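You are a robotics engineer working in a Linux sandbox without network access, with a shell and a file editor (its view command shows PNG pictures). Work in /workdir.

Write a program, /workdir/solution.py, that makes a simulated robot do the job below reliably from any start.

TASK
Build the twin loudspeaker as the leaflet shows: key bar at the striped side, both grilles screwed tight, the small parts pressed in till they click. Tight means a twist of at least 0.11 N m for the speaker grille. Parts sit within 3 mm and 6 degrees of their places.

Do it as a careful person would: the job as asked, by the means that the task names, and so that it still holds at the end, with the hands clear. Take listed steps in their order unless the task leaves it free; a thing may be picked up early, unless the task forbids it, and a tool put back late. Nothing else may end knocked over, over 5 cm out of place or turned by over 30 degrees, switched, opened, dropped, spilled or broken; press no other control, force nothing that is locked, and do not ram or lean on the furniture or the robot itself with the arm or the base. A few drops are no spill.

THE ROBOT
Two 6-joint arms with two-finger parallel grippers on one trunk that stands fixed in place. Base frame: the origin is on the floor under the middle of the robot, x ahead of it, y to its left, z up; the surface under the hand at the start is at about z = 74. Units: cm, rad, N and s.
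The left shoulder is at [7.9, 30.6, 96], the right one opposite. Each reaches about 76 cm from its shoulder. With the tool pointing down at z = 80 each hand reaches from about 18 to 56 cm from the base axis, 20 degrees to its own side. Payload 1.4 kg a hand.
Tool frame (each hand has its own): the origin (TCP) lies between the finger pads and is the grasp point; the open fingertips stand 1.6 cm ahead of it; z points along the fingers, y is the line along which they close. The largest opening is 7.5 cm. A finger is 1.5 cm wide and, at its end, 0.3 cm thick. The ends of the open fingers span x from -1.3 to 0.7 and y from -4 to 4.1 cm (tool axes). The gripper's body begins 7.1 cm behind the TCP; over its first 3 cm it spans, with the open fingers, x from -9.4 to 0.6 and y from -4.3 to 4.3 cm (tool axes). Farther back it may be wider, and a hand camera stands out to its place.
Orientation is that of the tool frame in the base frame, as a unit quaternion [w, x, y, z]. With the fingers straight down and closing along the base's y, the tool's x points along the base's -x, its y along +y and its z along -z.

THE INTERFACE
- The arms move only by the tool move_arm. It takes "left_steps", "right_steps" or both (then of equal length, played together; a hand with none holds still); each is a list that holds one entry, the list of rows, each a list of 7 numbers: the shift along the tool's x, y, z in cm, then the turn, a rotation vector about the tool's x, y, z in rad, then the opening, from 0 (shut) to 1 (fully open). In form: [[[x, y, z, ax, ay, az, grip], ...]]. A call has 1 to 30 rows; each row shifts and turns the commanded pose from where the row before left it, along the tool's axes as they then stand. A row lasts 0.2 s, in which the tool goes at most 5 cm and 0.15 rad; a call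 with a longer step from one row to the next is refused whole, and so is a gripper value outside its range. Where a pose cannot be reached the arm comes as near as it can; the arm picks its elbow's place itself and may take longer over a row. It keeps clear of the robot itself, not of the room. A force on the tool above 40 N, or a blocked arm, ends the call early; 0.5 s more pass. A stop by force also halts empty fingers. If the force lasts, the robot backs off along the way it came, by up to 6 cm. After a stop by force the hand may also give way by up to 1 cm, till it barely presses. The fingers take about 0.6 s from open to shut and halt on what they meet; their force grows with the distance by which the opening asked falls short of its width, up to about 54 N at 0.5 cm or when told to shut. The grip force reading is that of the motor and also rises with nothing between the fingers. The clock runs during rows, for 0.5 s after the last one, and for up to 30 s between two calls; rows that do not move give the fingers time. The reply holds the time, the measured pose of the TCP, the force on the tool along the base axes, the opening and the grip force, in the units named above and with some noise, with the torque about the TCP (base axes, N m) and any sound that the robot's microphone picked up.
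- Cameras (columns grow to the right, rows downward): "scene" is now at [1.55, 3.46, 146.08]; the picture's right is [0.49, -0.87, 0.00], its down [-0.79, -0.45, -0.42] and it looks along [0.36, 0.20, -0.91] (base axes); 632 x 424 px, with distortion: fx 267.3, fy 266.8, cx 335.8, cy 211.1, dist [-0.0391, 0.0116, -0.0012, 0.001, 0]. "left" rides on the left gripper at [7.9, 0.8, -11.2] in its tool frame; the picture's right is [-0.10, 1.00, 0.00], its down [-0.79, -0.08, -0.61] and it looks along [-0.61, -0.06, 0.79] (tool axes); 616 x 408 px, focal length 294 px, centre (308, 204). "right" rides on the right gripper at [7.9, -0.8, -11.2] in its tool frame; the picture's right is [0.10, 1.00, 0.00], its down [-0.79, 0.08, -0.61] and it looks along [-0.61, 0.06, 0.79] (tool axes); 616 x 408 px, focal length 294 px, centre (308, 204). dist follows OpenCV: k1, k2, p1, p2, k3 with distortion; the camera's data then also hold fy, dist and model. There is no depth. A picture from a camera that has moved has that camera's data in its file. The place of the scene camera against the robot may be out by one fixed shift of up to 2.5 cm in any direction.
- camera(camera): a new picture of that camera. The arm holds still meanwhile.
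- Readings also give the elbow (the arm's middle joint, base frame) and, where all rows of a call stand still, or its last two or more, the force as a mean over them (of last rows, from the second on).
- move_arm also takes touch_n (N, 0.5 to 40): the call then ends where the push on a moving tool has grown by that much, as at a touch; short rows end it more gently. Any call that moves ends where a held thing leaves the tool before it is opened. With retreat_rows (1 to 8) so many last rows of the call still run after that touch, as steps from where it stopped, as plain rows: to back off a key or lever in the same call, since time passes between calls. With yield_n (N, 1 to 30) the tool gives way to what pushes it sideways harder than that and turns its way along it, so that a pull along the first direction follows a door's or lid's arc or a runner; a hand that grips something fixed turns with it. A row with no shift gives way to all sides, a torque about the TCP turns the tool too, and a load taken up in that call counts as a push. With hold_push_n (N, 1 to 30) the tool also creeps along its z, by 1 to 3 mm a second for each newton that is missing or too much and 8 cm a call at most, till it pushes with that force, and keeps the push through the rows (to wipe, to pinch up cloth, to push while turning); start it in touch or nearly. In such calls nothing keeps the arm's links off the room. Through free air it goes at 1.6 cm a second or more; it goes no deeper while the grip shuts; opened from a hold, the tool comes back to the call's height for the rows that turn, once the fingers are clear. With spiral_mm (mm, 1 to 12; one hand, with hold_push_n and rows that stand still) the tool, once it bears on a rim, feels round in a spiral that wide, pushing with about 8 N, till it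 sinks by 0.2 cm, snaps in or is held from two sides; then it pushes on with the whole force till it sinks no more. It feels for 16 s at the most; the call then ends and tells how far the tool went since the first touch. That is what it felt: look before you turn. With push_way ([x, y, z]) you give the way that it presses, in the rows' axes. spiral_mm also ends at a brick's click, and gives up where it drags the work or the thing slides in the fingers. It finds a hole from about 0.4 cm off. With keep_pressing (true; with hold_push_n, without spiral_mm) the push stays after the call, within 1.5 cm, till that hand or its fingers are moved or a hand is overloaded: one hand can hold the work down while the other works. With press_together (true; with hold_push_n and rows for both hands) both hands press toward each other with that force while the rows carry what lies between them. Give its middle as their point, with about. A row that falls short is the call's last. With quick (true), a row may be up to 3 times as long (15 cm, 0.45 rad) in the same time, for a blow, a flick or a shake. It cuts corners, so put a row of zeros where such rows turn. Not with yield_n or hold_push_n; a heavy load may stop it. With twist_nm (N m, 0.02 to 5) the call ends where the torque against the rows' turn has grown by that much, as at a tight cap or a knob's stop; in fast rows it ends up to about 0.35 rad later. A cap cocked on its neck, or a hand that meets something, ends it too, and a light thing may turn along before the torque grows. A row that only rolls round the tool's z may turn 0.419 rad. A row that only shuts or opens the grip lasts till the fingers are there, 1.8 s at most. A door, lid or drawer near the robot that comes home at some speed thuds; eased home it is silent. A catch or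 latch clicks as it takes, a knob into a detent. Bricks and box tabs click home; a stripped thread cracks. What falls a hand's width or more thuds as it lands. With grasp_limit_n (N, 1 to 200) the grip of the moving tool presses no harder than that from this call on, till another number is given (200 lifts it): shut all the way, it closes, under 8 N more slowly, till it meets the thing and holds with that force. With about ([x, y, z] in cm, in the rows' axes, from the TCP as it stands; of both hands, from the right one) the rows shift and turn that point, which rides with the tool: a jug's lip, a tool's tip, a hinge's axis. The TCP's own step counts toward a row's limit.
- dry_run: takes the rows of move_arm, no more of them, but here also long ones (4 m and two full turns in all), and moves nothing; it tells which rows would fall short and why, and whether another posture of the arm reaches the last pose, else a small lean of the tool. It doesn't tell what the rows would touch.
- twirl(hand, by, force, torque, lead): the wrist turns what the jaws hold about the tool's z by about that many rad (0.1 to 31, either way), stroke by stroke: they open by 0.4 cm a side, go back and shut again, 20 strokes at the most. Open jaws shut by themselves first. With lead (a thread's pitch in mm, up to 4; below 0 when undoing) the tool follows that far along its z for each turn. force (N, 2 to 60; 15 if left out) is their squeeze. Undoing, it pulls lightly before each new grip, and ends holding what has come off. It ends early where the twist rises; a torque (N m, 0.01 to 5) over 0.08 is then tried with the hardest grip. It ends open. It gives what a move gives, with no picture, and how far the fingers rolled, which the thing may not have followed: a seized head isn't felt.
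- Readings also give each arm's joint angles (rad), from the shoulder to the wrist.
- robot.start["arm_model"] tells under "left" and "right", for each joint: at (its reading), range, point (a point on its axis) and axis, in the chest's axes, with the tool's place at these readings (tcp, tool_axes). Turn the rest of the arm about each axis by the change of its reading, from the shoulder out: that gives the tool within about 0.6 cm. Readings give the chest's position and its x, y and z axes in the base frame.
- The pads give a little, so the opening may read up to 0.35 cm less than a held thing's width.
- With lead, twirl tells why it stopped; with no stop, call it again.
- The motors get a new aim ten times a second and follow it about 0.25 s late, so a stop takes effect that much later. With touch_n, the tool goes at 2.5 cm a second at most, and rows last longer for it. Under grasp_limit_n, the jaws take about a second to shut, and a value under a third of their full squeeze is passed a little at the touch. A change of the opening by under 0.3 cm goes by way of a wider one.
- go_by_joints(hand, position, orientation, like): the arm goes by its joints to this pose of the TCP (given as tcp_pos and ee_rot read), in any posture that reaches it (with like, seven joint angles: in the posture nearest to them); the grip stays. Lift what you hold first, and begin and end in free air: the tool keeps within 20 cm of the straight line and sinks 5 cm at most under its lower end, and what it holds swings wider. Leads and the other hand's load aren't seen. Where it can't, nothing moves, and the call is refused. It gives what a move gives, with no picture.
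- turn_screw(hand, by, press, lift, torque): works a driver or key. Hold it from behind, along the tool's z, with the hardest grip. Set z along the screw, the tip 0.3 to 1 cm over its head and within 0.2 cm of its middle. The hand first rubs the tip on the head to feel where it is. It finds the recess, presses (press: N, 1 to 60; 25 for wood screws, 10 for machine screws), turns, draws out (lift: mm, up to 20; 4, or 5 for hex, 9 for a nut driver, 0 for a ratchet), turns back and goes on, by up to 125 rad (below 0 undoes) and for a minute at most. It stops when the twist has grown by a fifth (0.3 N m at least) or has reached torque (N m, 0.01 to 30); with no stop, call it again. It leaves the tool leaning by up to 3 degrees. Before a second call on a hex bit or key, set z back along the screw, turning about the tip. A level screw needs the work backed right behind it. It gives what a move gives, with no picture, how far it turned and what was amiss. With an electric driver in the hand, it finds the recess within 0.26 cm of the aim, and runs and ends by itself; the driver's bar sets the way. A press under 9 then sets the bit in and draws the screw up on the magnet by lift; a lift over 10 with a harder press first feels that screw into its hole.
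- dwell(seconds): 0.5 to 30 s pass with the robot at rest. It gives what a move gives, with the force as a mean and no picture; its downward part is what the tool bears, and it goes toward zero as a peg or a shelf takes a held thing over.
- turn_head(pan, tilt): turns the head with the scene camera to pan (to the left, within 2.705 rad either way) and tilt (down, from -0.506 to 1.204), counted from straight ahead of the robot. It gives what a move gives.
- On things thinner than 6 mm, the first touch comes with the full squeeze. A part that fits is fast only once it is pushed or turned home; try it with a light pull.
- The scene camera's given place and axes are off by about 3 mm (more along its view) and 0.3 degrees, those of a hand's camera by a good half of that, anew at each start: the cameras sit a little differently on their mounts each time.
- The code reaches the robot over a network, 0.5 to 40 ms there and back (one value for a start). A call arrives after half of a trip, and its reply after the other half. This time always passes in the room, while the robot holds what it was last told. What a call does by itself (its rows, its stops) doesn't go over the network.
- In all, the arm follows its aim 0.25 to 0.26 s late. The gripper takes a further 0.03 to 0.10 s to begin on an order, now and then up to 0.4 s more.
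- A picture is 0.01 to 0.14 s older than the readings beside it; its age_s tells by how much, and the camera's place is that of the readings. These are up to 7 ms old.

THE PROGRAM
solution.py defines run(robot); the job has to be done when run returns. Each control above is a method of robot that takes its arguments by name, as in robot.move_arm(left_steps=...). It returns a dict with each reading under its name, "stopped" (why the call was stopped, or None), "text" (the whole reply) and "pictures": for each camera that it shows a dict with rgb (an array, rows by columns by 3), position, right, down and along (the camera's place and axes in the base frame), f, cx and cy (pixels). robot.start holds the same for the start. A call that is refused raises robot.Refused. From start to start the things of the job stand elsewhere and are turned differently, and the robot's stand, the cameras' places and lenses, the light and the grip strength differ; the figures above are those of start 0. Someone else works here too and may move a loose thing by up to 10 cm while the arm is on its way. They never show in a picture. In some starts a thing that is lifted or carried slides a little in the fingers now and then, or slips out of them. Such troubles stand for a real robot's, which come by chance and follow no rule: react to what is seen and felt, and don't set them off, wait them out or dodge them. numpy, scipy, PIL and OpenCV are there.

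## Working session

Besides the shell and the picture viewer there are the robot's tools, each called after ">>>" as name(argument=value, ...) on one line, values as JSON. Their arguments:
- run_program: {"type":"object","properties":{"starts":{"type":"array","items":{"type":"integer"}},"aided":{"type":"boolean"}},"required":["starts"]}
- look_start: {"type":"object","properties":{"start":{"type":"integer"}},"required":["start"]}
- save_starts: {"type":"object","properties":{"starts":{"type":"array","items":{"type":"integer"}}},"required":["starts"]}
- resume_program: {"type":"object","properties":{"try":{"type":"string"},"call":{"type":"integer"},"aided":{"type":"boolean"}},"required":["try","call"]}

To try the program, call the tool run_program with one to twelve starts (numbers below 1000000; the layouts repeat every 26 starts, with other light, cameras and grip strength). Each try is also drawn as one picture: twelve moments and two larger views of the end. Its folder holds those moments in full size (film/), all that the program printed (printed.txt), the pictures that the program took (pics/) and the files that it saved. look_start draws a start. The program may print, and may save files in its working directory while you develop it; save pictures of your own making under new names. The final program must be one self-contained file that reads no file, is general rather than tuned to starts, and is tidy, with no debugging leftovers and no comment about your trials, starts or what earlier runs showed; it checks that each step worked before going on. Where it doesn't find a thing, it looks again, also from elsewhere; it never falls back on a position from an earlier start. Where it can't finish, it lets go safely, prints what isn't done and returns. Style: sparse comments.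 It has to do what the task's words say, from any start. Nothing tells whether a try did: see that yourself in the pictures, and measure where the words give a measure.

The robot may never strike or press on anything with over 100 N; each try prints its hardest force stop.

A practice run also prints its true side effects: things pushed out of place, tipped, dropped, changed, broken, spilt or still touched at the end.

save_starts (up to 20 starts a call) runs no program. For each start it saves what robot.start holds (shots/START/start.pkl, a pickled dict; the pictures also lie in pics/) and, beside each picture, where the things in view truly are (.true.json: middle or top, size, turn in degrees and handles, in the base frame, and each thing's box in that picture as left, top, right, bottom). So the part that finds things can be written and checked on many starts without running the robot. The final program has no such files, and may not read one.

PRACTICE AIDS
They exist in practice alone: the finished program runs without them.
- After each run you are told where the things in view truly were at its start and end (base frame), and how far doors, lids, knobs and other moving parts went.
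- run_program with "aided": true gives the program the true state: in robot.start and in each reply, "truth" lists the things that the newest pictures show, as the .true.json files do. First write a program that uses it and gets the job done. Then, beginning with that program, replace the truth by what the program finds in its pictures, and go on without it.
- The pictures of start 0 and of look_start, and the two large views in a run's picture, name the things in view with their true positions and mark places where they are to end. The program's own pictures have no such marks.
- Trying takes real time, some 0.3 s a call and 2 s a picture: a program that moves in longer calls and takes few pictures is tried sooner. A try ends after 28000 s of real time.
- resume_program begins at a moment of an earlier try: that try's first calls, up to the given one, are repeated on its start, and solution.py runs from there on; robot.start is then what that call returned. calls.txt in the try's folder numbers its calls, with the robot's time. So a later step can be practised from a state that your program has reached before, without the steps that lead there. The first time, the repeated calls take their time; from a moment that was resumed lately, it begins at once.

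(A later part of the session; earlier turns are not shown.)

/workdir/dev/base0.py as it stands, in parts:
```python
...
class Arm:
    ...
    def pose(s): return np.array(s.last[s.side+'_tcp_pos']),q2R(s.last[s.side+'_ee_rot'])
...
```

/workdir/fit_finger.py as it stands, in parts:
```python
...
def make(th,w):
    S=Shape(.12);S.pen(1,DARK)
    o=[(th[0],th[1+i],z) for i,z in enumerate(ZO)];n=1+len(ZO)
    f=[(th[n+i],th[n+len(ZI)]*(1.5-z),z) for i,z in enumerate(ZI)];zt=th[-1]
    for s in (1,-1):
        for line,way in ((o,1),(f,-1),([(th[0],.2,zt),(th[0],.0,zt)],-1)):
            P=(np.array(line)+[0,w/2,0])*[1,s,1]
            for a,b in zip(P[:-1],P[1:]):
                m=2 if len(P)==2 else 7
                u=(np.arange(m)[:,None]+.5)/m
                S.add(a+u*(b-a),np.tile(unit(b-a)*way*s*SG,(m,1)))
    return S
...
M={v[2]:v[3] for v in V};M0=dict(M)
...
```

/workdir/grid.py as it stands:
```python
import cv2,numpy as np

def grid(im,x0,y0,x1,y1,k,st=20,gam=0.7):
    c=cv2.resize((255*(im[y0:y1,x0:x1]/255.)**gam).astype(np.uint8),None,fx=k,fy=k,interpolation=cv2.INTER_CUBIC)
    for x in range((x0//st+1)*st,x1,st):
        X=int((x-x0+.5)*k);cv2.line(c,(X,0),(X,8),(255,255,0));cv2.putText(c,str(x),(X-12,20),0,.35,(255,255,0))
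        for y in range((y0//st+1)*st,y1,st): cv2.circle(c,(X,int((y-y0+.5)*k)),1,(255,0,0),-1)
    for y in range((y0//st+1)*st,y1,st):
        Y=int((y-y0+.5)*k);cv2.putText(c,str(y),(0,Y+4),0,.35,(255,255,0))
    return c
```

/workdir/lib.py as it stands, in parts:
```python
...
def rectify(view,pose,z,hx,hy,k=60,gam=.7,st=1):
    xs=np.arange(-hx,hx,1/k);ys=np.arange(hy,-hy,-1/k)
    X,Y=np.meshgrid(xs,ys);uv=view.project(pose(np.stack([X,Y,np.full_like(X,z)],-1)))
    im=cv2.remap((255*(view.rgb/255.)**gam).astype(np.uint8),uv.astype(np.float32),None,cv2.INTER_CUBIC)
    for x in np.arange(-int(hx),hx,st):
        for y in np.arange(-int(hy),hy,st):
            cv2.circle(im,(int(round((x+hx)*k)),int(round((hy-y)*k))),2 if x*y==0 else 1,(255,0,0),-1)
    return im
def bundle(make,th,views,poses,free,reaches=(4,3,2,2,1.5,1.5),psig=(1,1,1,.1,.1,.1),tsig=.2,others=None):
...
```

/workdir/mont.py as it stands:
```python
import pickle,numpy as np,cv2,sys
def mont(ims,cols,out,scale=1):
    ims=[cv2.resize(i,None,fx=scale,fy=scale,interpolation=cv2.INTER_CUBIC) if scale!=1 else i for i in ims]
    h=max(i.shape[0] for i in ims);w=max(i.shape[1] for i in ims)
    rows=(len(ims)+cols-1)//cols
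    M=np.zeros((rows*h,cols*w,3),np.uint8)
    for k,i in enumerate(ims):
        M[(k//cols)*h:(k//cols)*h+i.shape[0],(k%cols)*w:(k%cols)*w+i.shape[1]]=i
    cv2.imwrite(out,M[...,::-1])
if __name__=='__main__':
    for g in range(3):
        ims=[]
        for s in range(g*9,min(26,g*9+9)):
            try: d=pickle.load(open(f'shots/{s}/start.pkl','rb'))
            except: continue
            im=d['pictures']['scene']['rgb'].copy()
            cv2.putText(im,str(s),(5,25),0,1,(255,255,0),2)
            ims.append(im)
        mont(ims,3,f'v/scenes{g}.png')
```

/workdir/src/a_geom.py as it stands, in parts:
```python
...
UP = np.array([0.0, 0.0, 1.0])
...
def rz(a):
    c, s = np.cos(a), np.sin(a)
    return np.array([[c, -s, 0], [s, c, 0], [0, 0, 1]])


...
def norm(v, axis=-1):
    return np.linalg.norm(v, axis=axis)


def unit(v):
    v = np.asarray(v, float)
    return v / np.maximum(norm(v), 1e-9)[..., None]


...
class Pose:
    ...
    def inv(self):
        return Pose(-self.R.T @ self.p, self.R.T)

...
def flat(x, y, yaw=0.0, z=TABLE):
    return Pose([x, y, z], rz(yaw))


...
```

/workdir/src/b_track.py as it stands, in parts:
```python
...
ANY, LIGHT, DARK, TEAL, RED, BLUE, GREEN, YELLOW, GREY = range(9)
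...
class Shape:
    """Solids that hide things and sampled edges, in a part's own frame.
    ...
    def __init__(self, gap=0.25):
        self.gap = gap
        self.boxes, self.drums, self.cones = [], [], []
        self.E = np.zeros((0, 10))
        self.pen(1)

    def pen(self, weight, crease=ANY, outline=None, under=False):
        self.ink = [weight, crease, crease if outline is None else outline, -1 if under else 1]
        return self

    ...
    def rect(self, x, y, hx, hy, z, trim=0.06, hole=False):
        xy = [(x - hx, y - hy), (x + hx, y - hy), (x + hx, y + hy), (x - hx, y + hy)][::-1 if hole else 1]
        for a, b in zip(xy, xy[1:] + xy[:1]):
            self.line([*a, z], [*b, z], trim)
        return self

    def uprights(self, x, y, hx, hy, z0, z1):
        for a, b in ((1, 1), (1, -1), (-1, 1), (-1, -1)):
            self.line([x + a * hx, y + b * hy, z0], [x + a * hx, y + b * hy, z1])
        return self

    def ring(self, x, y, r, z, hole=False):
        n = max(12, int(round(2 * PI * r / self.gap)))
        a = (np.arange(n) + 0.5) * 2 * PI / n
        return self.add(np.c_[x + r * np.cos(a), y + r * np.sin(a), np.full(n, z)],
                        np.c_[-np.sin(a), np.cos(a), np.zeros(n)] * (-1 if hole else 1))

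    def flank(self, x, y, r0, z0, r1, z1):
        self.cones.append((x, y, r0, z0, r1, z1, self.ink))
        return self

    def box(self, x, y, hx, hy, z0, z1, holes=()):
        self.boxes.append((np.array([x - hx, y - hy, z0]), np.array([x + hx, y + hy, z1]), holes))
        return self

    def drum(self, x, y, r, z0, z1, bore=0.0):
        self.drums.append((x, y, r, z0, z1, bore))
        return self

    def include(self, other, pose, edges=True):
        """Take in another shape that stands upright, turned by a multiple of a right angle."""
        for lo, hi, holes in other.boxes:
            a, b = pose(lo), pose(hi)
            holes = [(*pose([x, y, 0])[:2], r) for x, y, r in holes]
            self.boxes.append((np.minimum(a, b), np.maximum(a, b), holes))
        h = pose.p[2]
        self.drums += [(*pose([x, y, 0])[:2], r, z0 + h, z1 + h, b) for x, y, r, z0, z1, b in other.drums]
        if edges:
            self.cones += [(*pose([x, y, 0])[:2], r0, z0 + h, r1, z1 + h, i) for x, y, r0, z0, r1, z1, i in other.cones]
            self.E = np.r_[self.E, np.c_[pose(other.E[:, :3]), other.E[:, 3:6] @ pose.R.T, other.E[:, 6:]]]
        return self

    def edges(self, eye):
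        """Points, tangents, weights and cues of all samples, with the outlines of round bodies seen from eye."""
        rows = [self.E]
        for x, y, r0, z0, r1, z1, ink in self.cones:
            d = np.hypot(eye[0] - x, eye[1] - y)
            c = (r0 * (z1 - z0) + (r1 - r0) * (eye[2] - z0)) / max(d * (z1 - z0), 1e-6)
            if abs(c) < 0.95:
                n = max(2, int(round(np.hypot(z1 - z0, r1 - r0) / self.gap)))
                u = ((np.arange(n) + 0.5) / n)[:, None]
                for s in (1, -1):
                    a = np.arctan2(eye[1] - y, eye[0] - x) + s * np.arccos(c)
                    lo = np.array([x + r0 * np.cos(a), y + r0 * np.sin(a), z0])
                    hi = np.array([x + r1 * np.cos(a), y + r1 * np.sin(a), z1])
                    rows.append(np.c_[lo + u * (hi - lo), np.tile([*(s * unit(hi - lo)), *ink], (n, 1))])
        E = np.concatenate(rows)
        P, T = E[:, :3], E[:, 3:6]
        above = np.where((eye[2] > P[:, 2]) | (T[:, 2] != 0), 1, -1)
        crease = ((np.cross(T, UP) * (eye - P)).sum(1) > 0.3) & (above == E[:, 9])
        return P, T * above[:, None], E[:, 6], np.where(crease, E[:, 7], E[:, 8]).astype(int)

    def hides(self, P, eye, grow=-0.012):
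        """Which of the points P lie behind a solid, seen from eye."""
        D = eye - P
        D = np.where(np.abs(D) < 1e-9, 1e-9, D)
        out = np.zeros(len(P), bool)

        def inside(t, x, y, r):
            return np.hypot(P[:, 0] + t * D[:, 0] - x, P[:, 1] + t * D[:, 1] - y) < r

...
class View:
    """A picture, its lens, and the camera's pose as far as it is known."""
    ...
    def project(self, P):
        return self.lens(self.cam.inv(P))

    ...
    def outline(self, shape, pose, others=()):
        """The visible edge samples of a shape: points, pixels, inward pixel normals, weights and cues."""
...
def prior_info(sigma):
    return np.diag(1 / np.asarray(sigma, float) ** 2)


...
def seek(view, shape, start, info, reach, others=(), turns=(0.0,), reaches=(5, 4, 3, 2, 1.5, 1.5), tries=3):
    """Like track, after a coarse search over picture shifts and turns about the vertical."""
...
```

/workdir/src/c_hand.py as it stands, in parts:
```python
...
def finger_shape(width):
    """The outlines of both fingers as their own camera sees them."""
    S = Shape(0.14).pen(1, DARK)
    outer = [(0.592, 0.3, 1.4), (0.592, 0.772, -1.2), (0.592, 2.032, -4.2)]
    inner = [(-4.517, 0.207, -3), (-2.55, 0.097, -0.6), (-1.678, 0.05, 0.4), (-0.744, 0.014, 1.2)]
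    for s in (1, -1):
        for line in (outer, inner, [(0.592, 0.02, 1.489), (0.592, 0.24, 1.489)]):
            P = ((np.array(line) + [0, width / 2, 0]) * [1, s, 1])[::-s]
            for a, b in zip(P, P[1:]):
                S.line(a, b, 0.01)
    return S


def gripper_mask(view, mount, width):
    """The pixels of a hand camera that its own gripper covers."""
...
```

```bash
cd /workdir; sed -i 's/(\[(th\[0\],.2,zt),(th\[0\],.0,zt)\],-1)/([(th[0],.2,zt),(th[0],.0,zt)],1)/' fit_finger.py; python fit_finger.py | tail -8 | head -2
cat > data.py <<'E'
from lib import *
def load(runs=('013_start2','013_start8')):
    out=[]
    for r in runs:
        for t,side,pic,p,R,mp,mR in pickle.load(open(f'runs/{r}/out.pkl','rb')):
            v=View(pic);v.cam=Pose(p,R);v.blind=gripper_mask(v,Pose(mp,mR),7.5)
            out.append((t['name'],v,flat(*t['centre'][:2],np.radians(t['yaw'])),t))
    return out
def crop(v,pose,t,items=(),size=230):
    c=v.project(np.array(t['centre']));r=.72*max(t['size'])*294/norm(v.cam.p-t['centre'])+6
    k=size/(2*r);M=np.array([[-k,0,size/2+k*c[0]],[0,-k,size/2+k*c[1]]])
    im=cv2.warpAffine((255*(v.rgb/255.)**.75).astype(np.uint8),M,(size,size),flags=cv2.INTER_CUBIC)
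    for it in items:
        for u in v.outline(*it)[1]: cv2.circle(im,tuple(np.rint((M@[*u,1])*8).astype(int)),6,(255,0,255),-1,cv2.LINE_AA,3)
    return im
if __name__=='__main__':
    D=load();D=sorted([d for d in D if d[0] not in('damping pad','battery pack')],key=lambda d:d[0])
    import collections;print(collections.Counter(d[0] for d in D));print({d[0]:(d[3]['size'],d[3]['foot_top_z']) for d in D})
    mont([crop(v,p,t,size=180) for n,v,p,t in D],10,'v/a.png')
E
python data.py
```

```text
1.5 0.9330354365512576 0.8231185166626721 [0.97 0.98 0.82 0.82 0.88 0.93 0.95 0.97]
[ 0.593  0.31   0.454  0.612  0.782  1.202  1.621  2.041 -0.777 -1.704 -2.554 -3.525 -4.483  0.042  1.503] [0.017 0.003 0.003 0.002 0.003 0.004 0.004 0.004 0.02  0.019 0.019 0.021 0.031 0.001 0.008]
Counter({'push rivet': 14, 'speaker grille': 13, 'speaker driver': 11, 'bass tube': 6, 'radio module': 4, 'amplifier board': 3, 'tweeter': 3, 'red button': 2, 'yellow button': 2})
{'amplifier board': ([6.6, 4.6, 1.4], [74.0, 75.4]), 'bass tube': ([2.7, 2.7, 3.4], [74.0, 77.4]), 'push rivet': ([1.4, 1.4, 2.0], [74.0, 75.9]), 'radio module': ([1.8, 2.6, 1.4], [74.0, 75.4]), 'red button': ([1.4, 1.4, 1.6], [74.0, 75.5]), 'speaker driver': ([4.4, 4.4, 3.0], [74.0, 77.0]), 'speaker grille': ([5.9, 5.9, 1.2], [74.0, 75.1]), 'tweeter': ([2.7, 2.7, 2.2], [74.0, 76.2]), 'yellow button': ([1.4, 1.4, 1.6], [74.0, 75.5])}
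```

View /workdir/v/a.png

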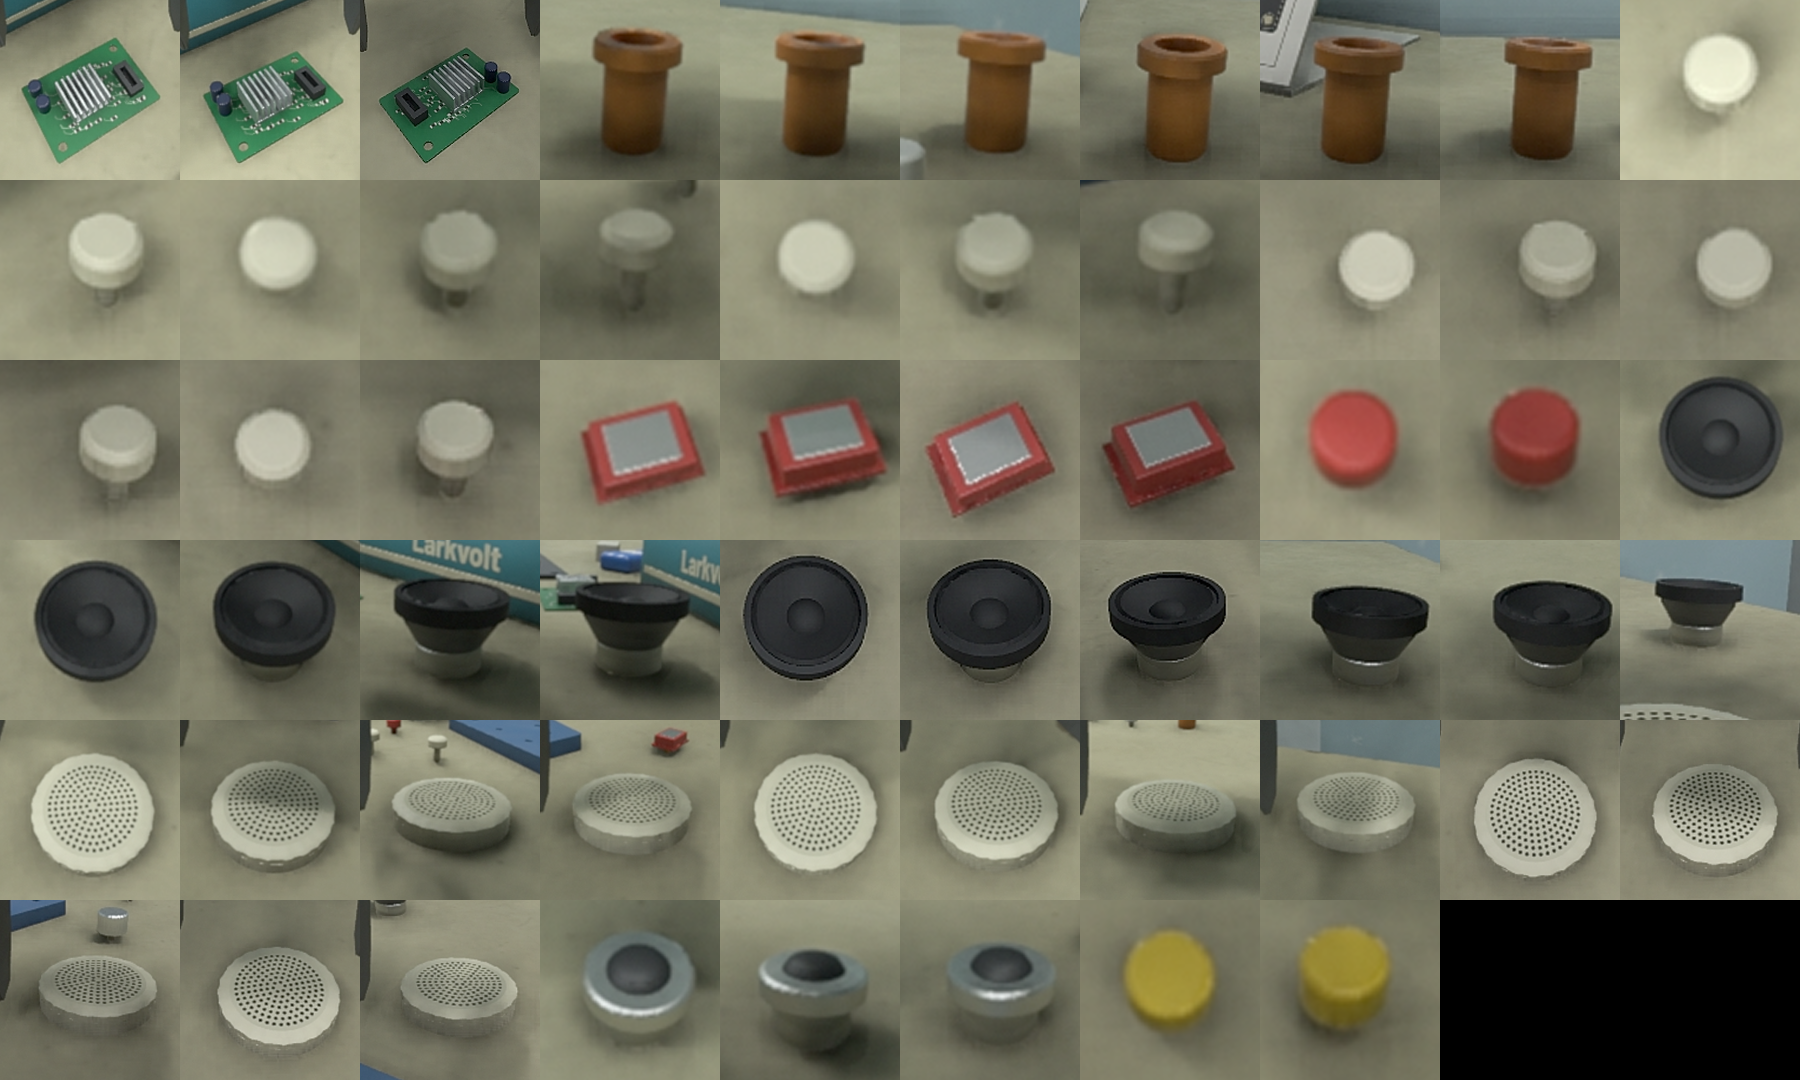

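```bash
cd /workdir; python - <<'E'
s=open('src/c_hand.py').read()
s=s.replace('''    outer = [(0.592, 0.3, 1.4), (0.592, 0.772, -1.2), (0.592, 2.032, -4.2)]
    inner = [(-4.517, 0.207, -3), (-2.55, 0.097, -0.6), (-1.678, 0.05, 0.4), (-0.744, 0.014, 1.2)]''','''    outer = [(0.593, 0.31, 1.4), (0.593, 0.782, -1.2), (0.593, 2.041, -4.2)]
    inner = [(-4.483, 0.189, -3), (-2.554, 0.088, -0.6), (-1.704, 0.046, 0.4), (-0.777, 0.013, 1.2)]''')
s=s.replace("[(0.592, 0.02, 1.489), (0.592, 0.24, 1.489)]","[(0.593, 0.24, 1.503), (0.593, 0.02, 1.503)]")
open('src/c_hand.py','w').write(s)
s=open('src/b_track.py').read()
s=s.replace('''    def include(self''','''    def turned(self, r, z0, z1, side, top=LIGHT, weight=1.0, rim=0.0):
        """A cylinder about the z axis with its edges, its upper one rounded by rim."""
        self.drum(0, 0, r - rim, z0, z1 - rim / 2).pen(weight, top, top if side == ANY else side).ring(0, 0, r - rim, z1 - rim / 2)
        weight *= 0.5 if side == ANY else 1
        return self.pen(weight, ANY, side, True).ring(0, 0, r, z0).pen(weight, side).flank(0, 0, r, z0, r, z1 - 2 * rim)

    def block(self, x, y, hx, hy, z0, z1, side, top=LIGHT, weight=1.0, trim=0.06):
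        self.box(x, y, hx, hy, z0, z1).pen(weight, top, top if side == ANY else side).rect(x, y, hx, hy, z1, trim)
        weight *= 0.5 if side == ANY else 1
        return self.pen(weight, ANY, side, True).rect(x, y, hx, hy, z0, trim).pen(0.6 * weight).uprights(x, y, hx, hy, z0, z1)

    def include(self''')
open('src/b_track.py','w').write(s)
E
cat > fit_parts.py <<'E'
from data import *
D=load()
def rivet(r=.7,z0=1.35,z1=1.95,rim=.05,rs=.25,col=ANY):
    S=Shape(.12).turned(r,z0,z1,col,rim=rim)
    return S.drum(0,0,rs,0,z0).pen(.5,col).flank(0,0,rs,.1,rs,z0).pen(.5,ANY,col,True).ring(0,0,rs-.03,0)
def button(z0=.65,z1=1.55,**k): return rivet(z0=z0,z1=z1,col=YELLOW,**k)
def rbutton(z0=.65,z1=1.55,**k): return rivet(z0=z0,z1=z1,col=RED,**k)
def tube(r=1.35,z0=2.9,z1=3.4,rim=.02,rs=.95,ri=.8,zb=0.):
    S=Shape(.16).turned(r,z0,z1,RED,rim=rim)
    return S.drum(0,0,rs,0,z0).pen(1,RED).flank(0,0,rs,.1,rs,z0).pen(1,ANY,RED,True).ring(0,0,rs,zb).pen(1,LIGHT).ring(0,0,ri,z1,hole=True)
def tweeter(r=1.35,z0=1.2,z1=1.8,rim=.04,rs=.95,ri=.8):
    S=Shape(.16).turned(r,z0,z1,ANY,ANY,rim=rim)
    return S.drum(0,0,rs,0,z0).pen(.5,ANY).flank(0,0,rs,.1,rs,z0).pen(.5,ANY,ANY,True).ring(0,0,rs,0).drum(0,0,.6,z1,z1+.25).pen(1.5,LIGHT).ring(0,0,ri,z1,hole=True)
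def driver(r=2.2,z0=2.4,z1=3.,rim=.01,rs=1.25,zs=1.,rc=1.85,rd=1.25):
    S=Shape(.22).drum(0,0,r,z0,z1).pen(1,LIGHT,DARK).ring(0,0,r-rim,z1).pen(1,ANY,DARK,True).ring(0,0,r,z0).pen(1,DARK).flank(0,0,r,z0,r,z1)
    S.flank(0,0,rd,zs,rc,z0).drum(0,0,rs,0,z0).pen(1,ANY,DARK,True).ring(0,0,rs,zs).pen(.5).flank(0,0,rs,0,rs,zs).ring(0,0,rs,0)
    return S
def grille(r=2.9,z0=0.,z1=1.0,rim=.02): return Shape(.25).turned(r,z0,z1,ANY,rim=rim)
def pad(a=2.5,b=1.2,z1=2.): return Shape(.2).block(0,0,a,b,0,z1,ANY)
def radio(a=.9,b=1.3,z0=.55,z1=.7,c=.75,d=1.15,z2=1.35,e=.55,f=.8):
    S=Shape(.12).box(0,0,a,b,z0,z1).pen(1,ANY,RED,True).rect(0,0,a,b,z0).pen(1,ANY,RED).rect(0,0,a,b,z1)
    S.box(0,0,c,d,z1,z2).pen(1,LIGHT,RED).rect(0,0,c,d,z2).pen(1.5,RED).rect(0,0,e,f,z2+.03,hole=True)
    return S
def amp(a=3.3,b=2.3,t=.16,hx=.3,ha=1.,hb=1.,hz=1.4,sx=-2.2,sa=.45,sb=1.,sz=.85,ia=.16,ib=.7,rh=.25,cx=2.4,cy=-.9,cy2=.1,cr=.35,cz=1.2,px=2.7,py=1.7,hy=0.,sy=0.):
    S=Shape(.18).box(0,0,a,b,0,t).pen(1,LIGHT,GREEN).rect(0,0,a,b,t,.15).pen(1,ANY,GREEN,True).rect(0,0,a,b,0,.15)
    S.box(hx,hy,ha,hb,t,hz).pen(.6,LIGHT).rect(hx,hy,ha,hb,t).rect(hx,hy,ha,hb,hz)
    S.box(sx,sy,sa,sb,t,sz).pen(1,LIGHT,GREY).rect(sx,sy,sa,sb,sz).pen(1,DARK).rect(sx,sy,sa,sb,t).pen(1,LIGHT).rect(sx,sy,ia,ib,sz,.02,hole=True)
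    for s in (1,-1): S.pen(1.5,GREEN).ring(s*px,s*py,rh,t,hole=True)
    for y in (cy,cy2): S.drum(cx,y,cr,t,cz).pen(.7,GREY).ring(cx,y,cr,cz).flank(cx,y,cr,t,cr,cz)
    return S
def battery(a=3.45,b=1.8,z0=.2,z1=1.6,la=.8,lb=1.2,lx=0.):
    S=Shape(.22).box(0,0,a,b,z0,z1).pen(1,LIGHT,BLUE).rect(0,0,a,b,z1,.5).pen(1,ANY,BLUE,True).rect(0,0,a,b,z0,.5)
    return S.pen(1,BLUE).rect(lx,0,la,lb,1.8,hole=True)
import inspect
def go(name,make,free,extra=(),**fix):
    V=[d for d in D if d[0] in name]
    th={k:p.default for k,p in inspect.signature(make).parameters.items() if p.default is not inspect._empty};th.update(fix)
    for k in free: th.setdefault(k,inspect.signature(rivet).parameters[k].default if k not in th else 0)
    I=prior_info([.2,.2,.12,.004,.004,.02]);S=make(**th)
    F=[seek(v,S,p,I,12) for n,v,p,t in V];keep=[i for i,f in enumerate(F) if f.match>.2];V=[V[i] for i in keep]
    ps=[Pose([*F[i].pose.p[:2],74],rz(F[i].pose.yaw)) for i in keep]
    print(name);th,ps=bundle(make,th,[d[1] for d in V],ps,free,psig=(.3,.3,.1,.004,.004,.02),tsig=.3)
    print(' dz',np.array([p.p[2]-74 for p in ps]))
    S=make(**th);return [crop(v,p,t,[(S,q)],size=300) for (n,v,p,t),q in list(zip(V,ps))[1:][:3]]
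if __name__=='__main__':
    ims=go('push rivet',rivet,['r','z0','rim','rs'])+go('yellow button',button,['r','z0','rim'])+go('red button',rbutton,['r','z0','rim'])+go('bass tube',tube,['r','z0','rs','ri','zb'])
    ims+=go('tweeter',tweeter,['r','z0','z1','rs','ri'])+go('speaker driver',driver,['r','z0','rs','zs','rc','rd'])+go('speaker grille',grille,['r','z1'])
    ims+=go('damping pad',pad,['a','b','z1'])+go('radio module',radio,['a','b','z0','z1','c','d','e','f'])+go('amplifier board',amp,[])+go('battery pack',battery,['a','b','z0','z1','la','lb'])
    mont(ims,6,'v/a.png')
E
python fit_parts.py
```

```text
push rivet
match [0.85 0.87 0.82 0.78 0.65 0.82 0.78 0.67 0.81 0.86 0.8  0.84 0.8  0.91]
r=0.663(0.006), z0=1.478(0.011), rim=-0.010(0.006), rs=0.252(0.011)
 dz [-0.11 -0.05  0.04  0.05  0.05  0.04  0.05  0.06 -0.09  0.06 -0.09  0.03 -0.06  0.06]
yellow button
match [0.85 0.84]
r=0.658(0.009), z0=0.897(0.027), rim=-0.007(0.010)
 dz [ 0. -0.]
red button
match [0.79 0.85]
r=0.677(0.009), z0=0.881(0.024), rim=0.021(0.010)
 dz [-0.01  0.01]
bass tube
match [0.74 0.67 0.73 0.75 0.72 0.72]
r=1.317(0.010), z0=2.800(0.009), rs=0.965(0.007), ri=0.811(0.011), zb=0.044(0.023)
 dz [-0.01 -0.01  0.01 -0.13 -0.12 -0.14]
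tweeter
match [0.76 0.62 0.61]
r=1.351(0.009), z0=1.105(0.025), z1=1.731(0.023), rs=1.001(0.022), ri=0.787(0.006)
 dz [ 0.05 -0.01 -0.04]
speaker driver
match [0.87 0.88 0.87 0.82 0.81 0.94 0.92 0.87 0.82 0.79 0.13]
r=2.203(0.005), z0=2.316(0.005), rs=1.282(0.008), zs=1.024(0.007), rc=2.064(0.014), rd=1.299(0.011)
 dz [ 0.03 -0.2  -0.09  0.    0.02  0.02  0.   -0.05 -0.21 -0.12 -0.02]
speaker grille
match [0.83 0.84 0.27 0.22 0.81 0.81 0.28 0.2  0.82 0.81 0.74 0.81 0.8 ]
r=2.963(0.006), z1=0.961(0.010)
 dz [ 0.06  0.18 -0.15 -0.15  0.08  0.17 -0.09 -0.11 -0.03  0.16  0.15 -0.09 -0.06]
damping pad
match [0.91 0.85 0.91 0.84 0.89 0.83 0.68 0.66 0.9  0.61 0.59]
a=2.476(0.006), b=1.184(0.003), z1=1.843(0.008)
 dz [-0.08 -0.03 -0.12 -0.07  0.02  0.08  0.05  0.07  0.12  0.05 -0.04]
radio module
match [0.91 0.8  0.92 0.86]
a=0.921(0.007), b=1.298(0.006), z0=0.668(0.014), z1=0.674(0.014), c=0.802(0.005), d=1.120(0.007), e=0.611(0.004), f=0.816(0.005)
 dz [-0.08  0.1  -0.1   0.12]
amplifier board
match [0.51 0.52 0.59]

 dz [-0.27 -0.28 -0.09]
battery pack
match [0.67 0.85 0.73 0.83]
a=3.376(0.012), b=1.699(0.007), z0=0.081(0.017), z1=1.577(0.010), la=0.819(0.005), lb=1.217(0.006)
 dz [ 0.05 -0.13  0.12 -0.11]
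```

View /workdir/v/a.png

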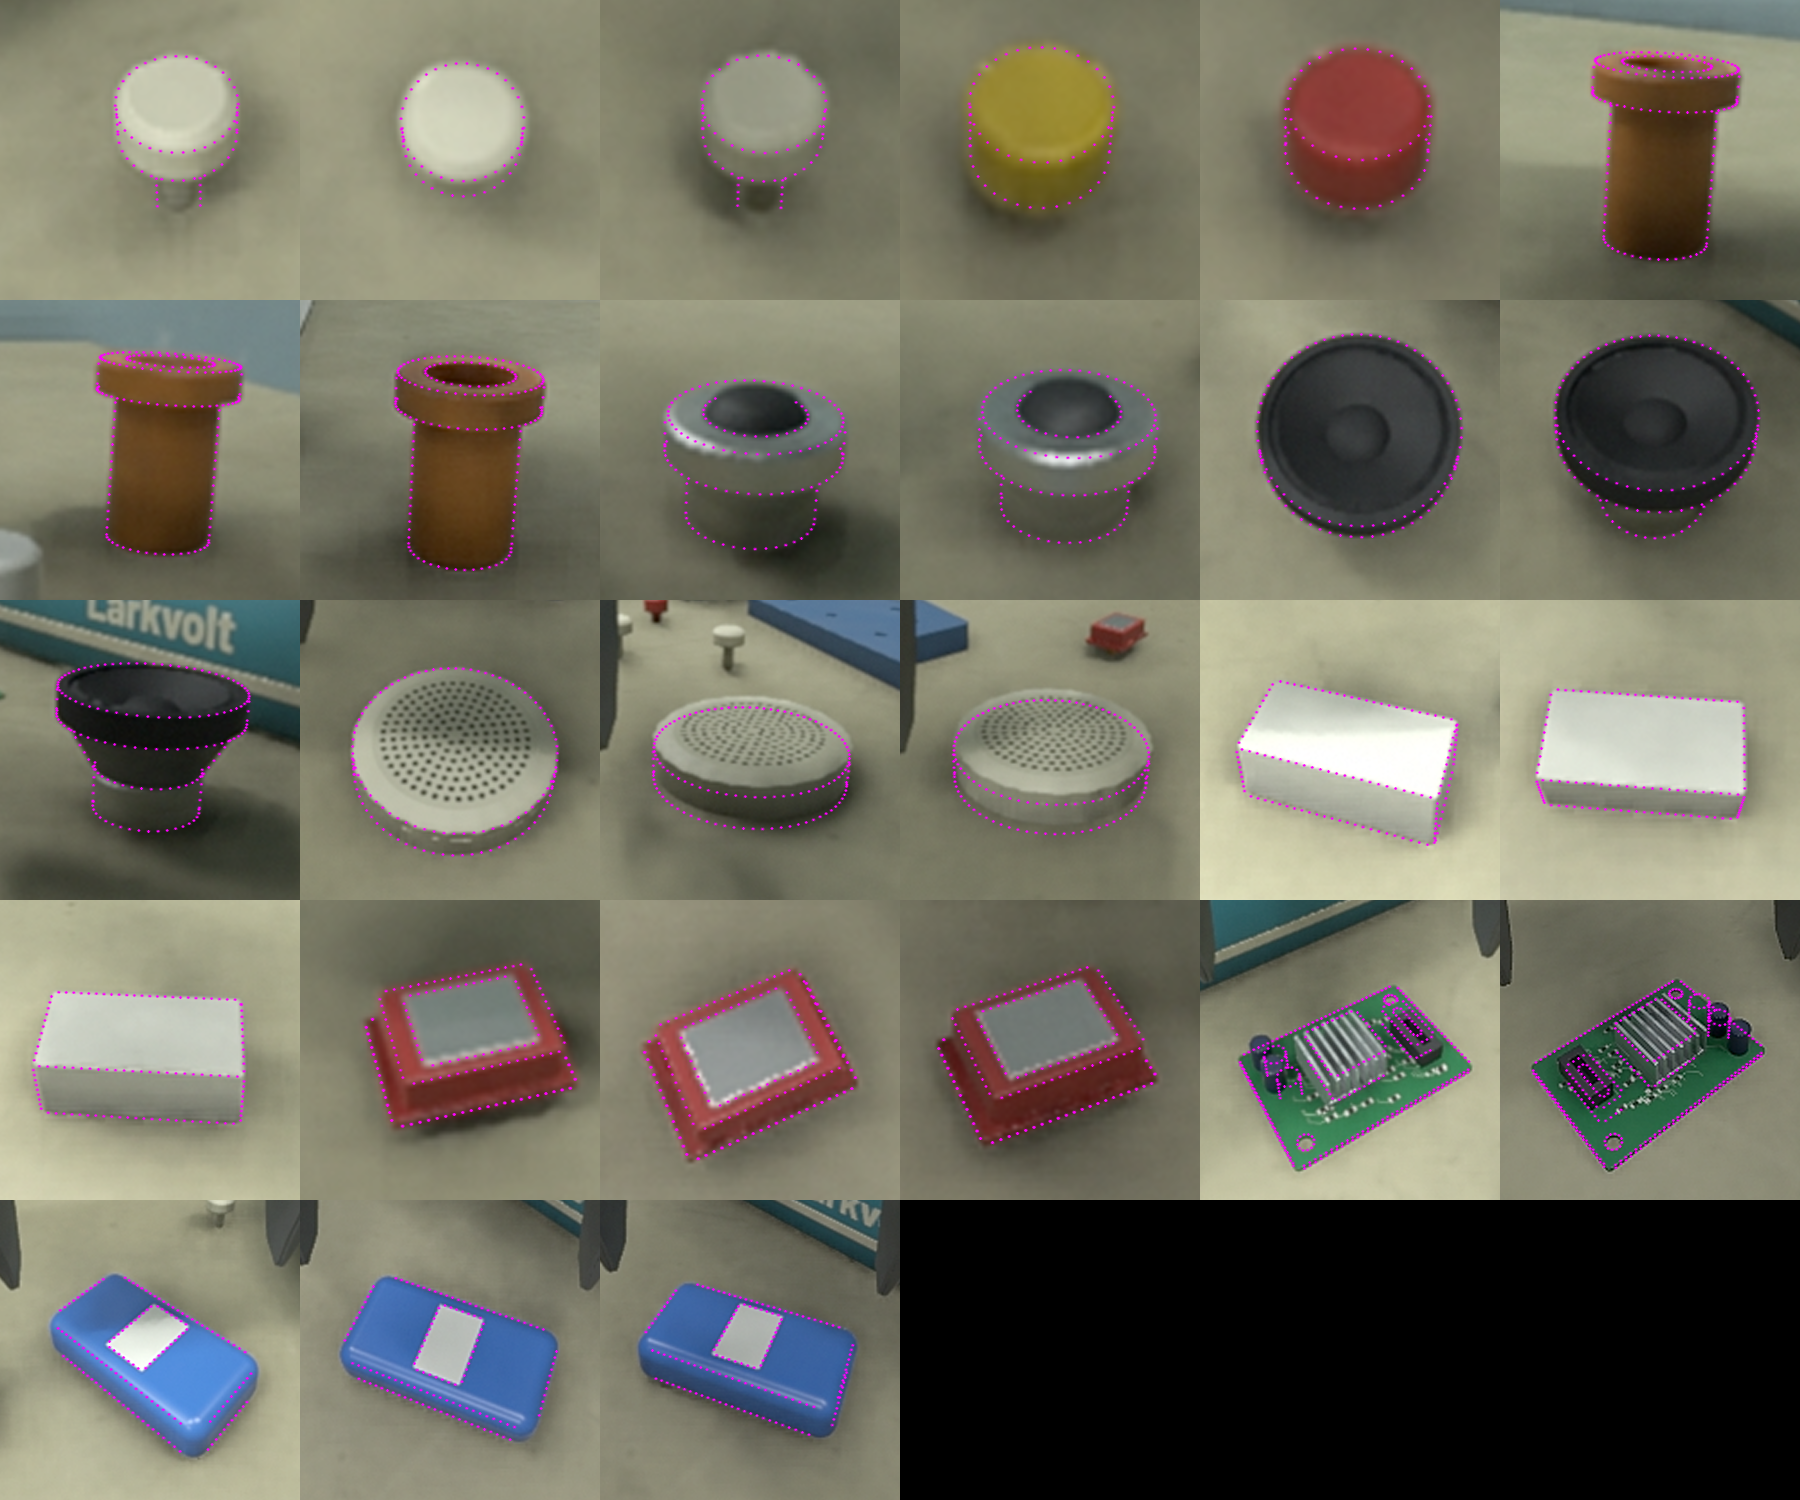

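```bash
cd /workdir; python - <<'E'
s=open('src/b_track.py').read()
s=s.replace("np.zeros((0, 10))","np.zeros((0, 11))")
s=s.replace('''    def pen(self, weight, crease=ANY, outline=None, under=False):
        self.ink = [weight, crease, crease if outline is None else outline, -1 if under else 1]''','''    def pen(self, weight, crease=ANY, outline=None, under=False, rounded=0.0):
        self.ink = [weight, crease, crease if outline is None else outline, -1 if under else 1, rounded]''')
old=s[s.index("        P, T = E[:, :3], E[:, 3:6]\n"):s.index("    def hides")]
new='''        P, T = E[:, :3], E[:, 3:6]
        above = np.where((eye[2] > P[:, 2]) | (T[:, 2] != 0), 1, -1)
        out = np.cross(T, UP)
        crease = ((out * (eye - P)).sum(1) > 0.3) & (above == E[:, 9])
        corner, graze = out + E[:, 9:10] * UP, unit(np.cross(T, eye - P))
        bulge = np.where(crease[:, None], corner * 0.707, graze * np.sign((graze * corner).sum(1))[:, None])
        return (P + E[:, 10:] * (bulge - corner), T * above[:, None], E[:, 6] * np.where(crease & (E[:, 10] > 0.06), 0.3, 1),
                np.where(crease, E[:, 7], E[:, 8]).astype(int))

'''
s=s.replace(old,new)
old=s[s.index("    def turned("):s.index("    def include(self")]
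new='''    def turned(self, r, z0, z1, side, top=LIGHT, rounded=0.0):
        """A cylinder about the z axis with its edges."""
        self.drum(0, 0, r - 0.3 * rounded, z0, z1 - 0.3 * rounded)
        self.pen(1, top, top if side == ANY else side, rounded=rounded).ring(0, 0, r, z1)
        weight = 0.5 if side == ANY else 1
        return self.pen(weight, ANY, side, True).ring(0, 0, r, z0).pen(weight, side).flank(0, 0, r, z0, r, z1 - rounded)

    def block(self, hx, hy, z0, z1, side, rounded=0.0):
        cut, trim = 0.3 * rounded, rounded + 0.06
        self.box(0, 0, hx - cut, hy - cut, z0 + cut, z1 - cut)
        self.pen(1, LIGHT, LIGHT if side == ANY else side, rounded=rounded).rect(0, 0, hx, hy, z1, trim)
        return self.pen(0.5 if side == ANY else 1, ANY, side, True, rounded).rect(0, 0, hx, hy, z0, trim)

'''
s=s.replace(old,new)
open('src/b_track.py','w').write(s)
E
cat > t1.py <<'E'
from fit_parts import *
V=[d for d in D if d[0]=='amplifier board'];ims=[]
S=Shape(.18).box(0,0,3.3,2.3,0,.16).pen(1,LIGHT,GREEN).rect(0,0,3.3,2.3,.16,.15).pen(1,ANY,GREEN,True).rect(0,0,3.3,2.3,0,.15)
for s in (1,-1): S.pen(1.5,GREEN).ring(s*2.7,s*1.7,.25,.16,hole=True)
for n,v,p,t in V:
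    f=seek(v,S,p,prior_info([.2,.2,.12,.004,.004,.02]),12);print(f,f.pose.inv(v.cam.p))
    ims+=[rectify(v,f.pose,z,3.6,2.8,80,st=.5) for z in (.16,.8,1.4)]
mont(ims,3,'v/a.png')
E
python t1.py
```

```text
match 0.59 of 197 [ 3.81  6.06 18.56]
match 0.60 of 194 [ 5.66  9.92 15.01]
match 0.72 of 192 [-7.07 -9.35 14.75]
```

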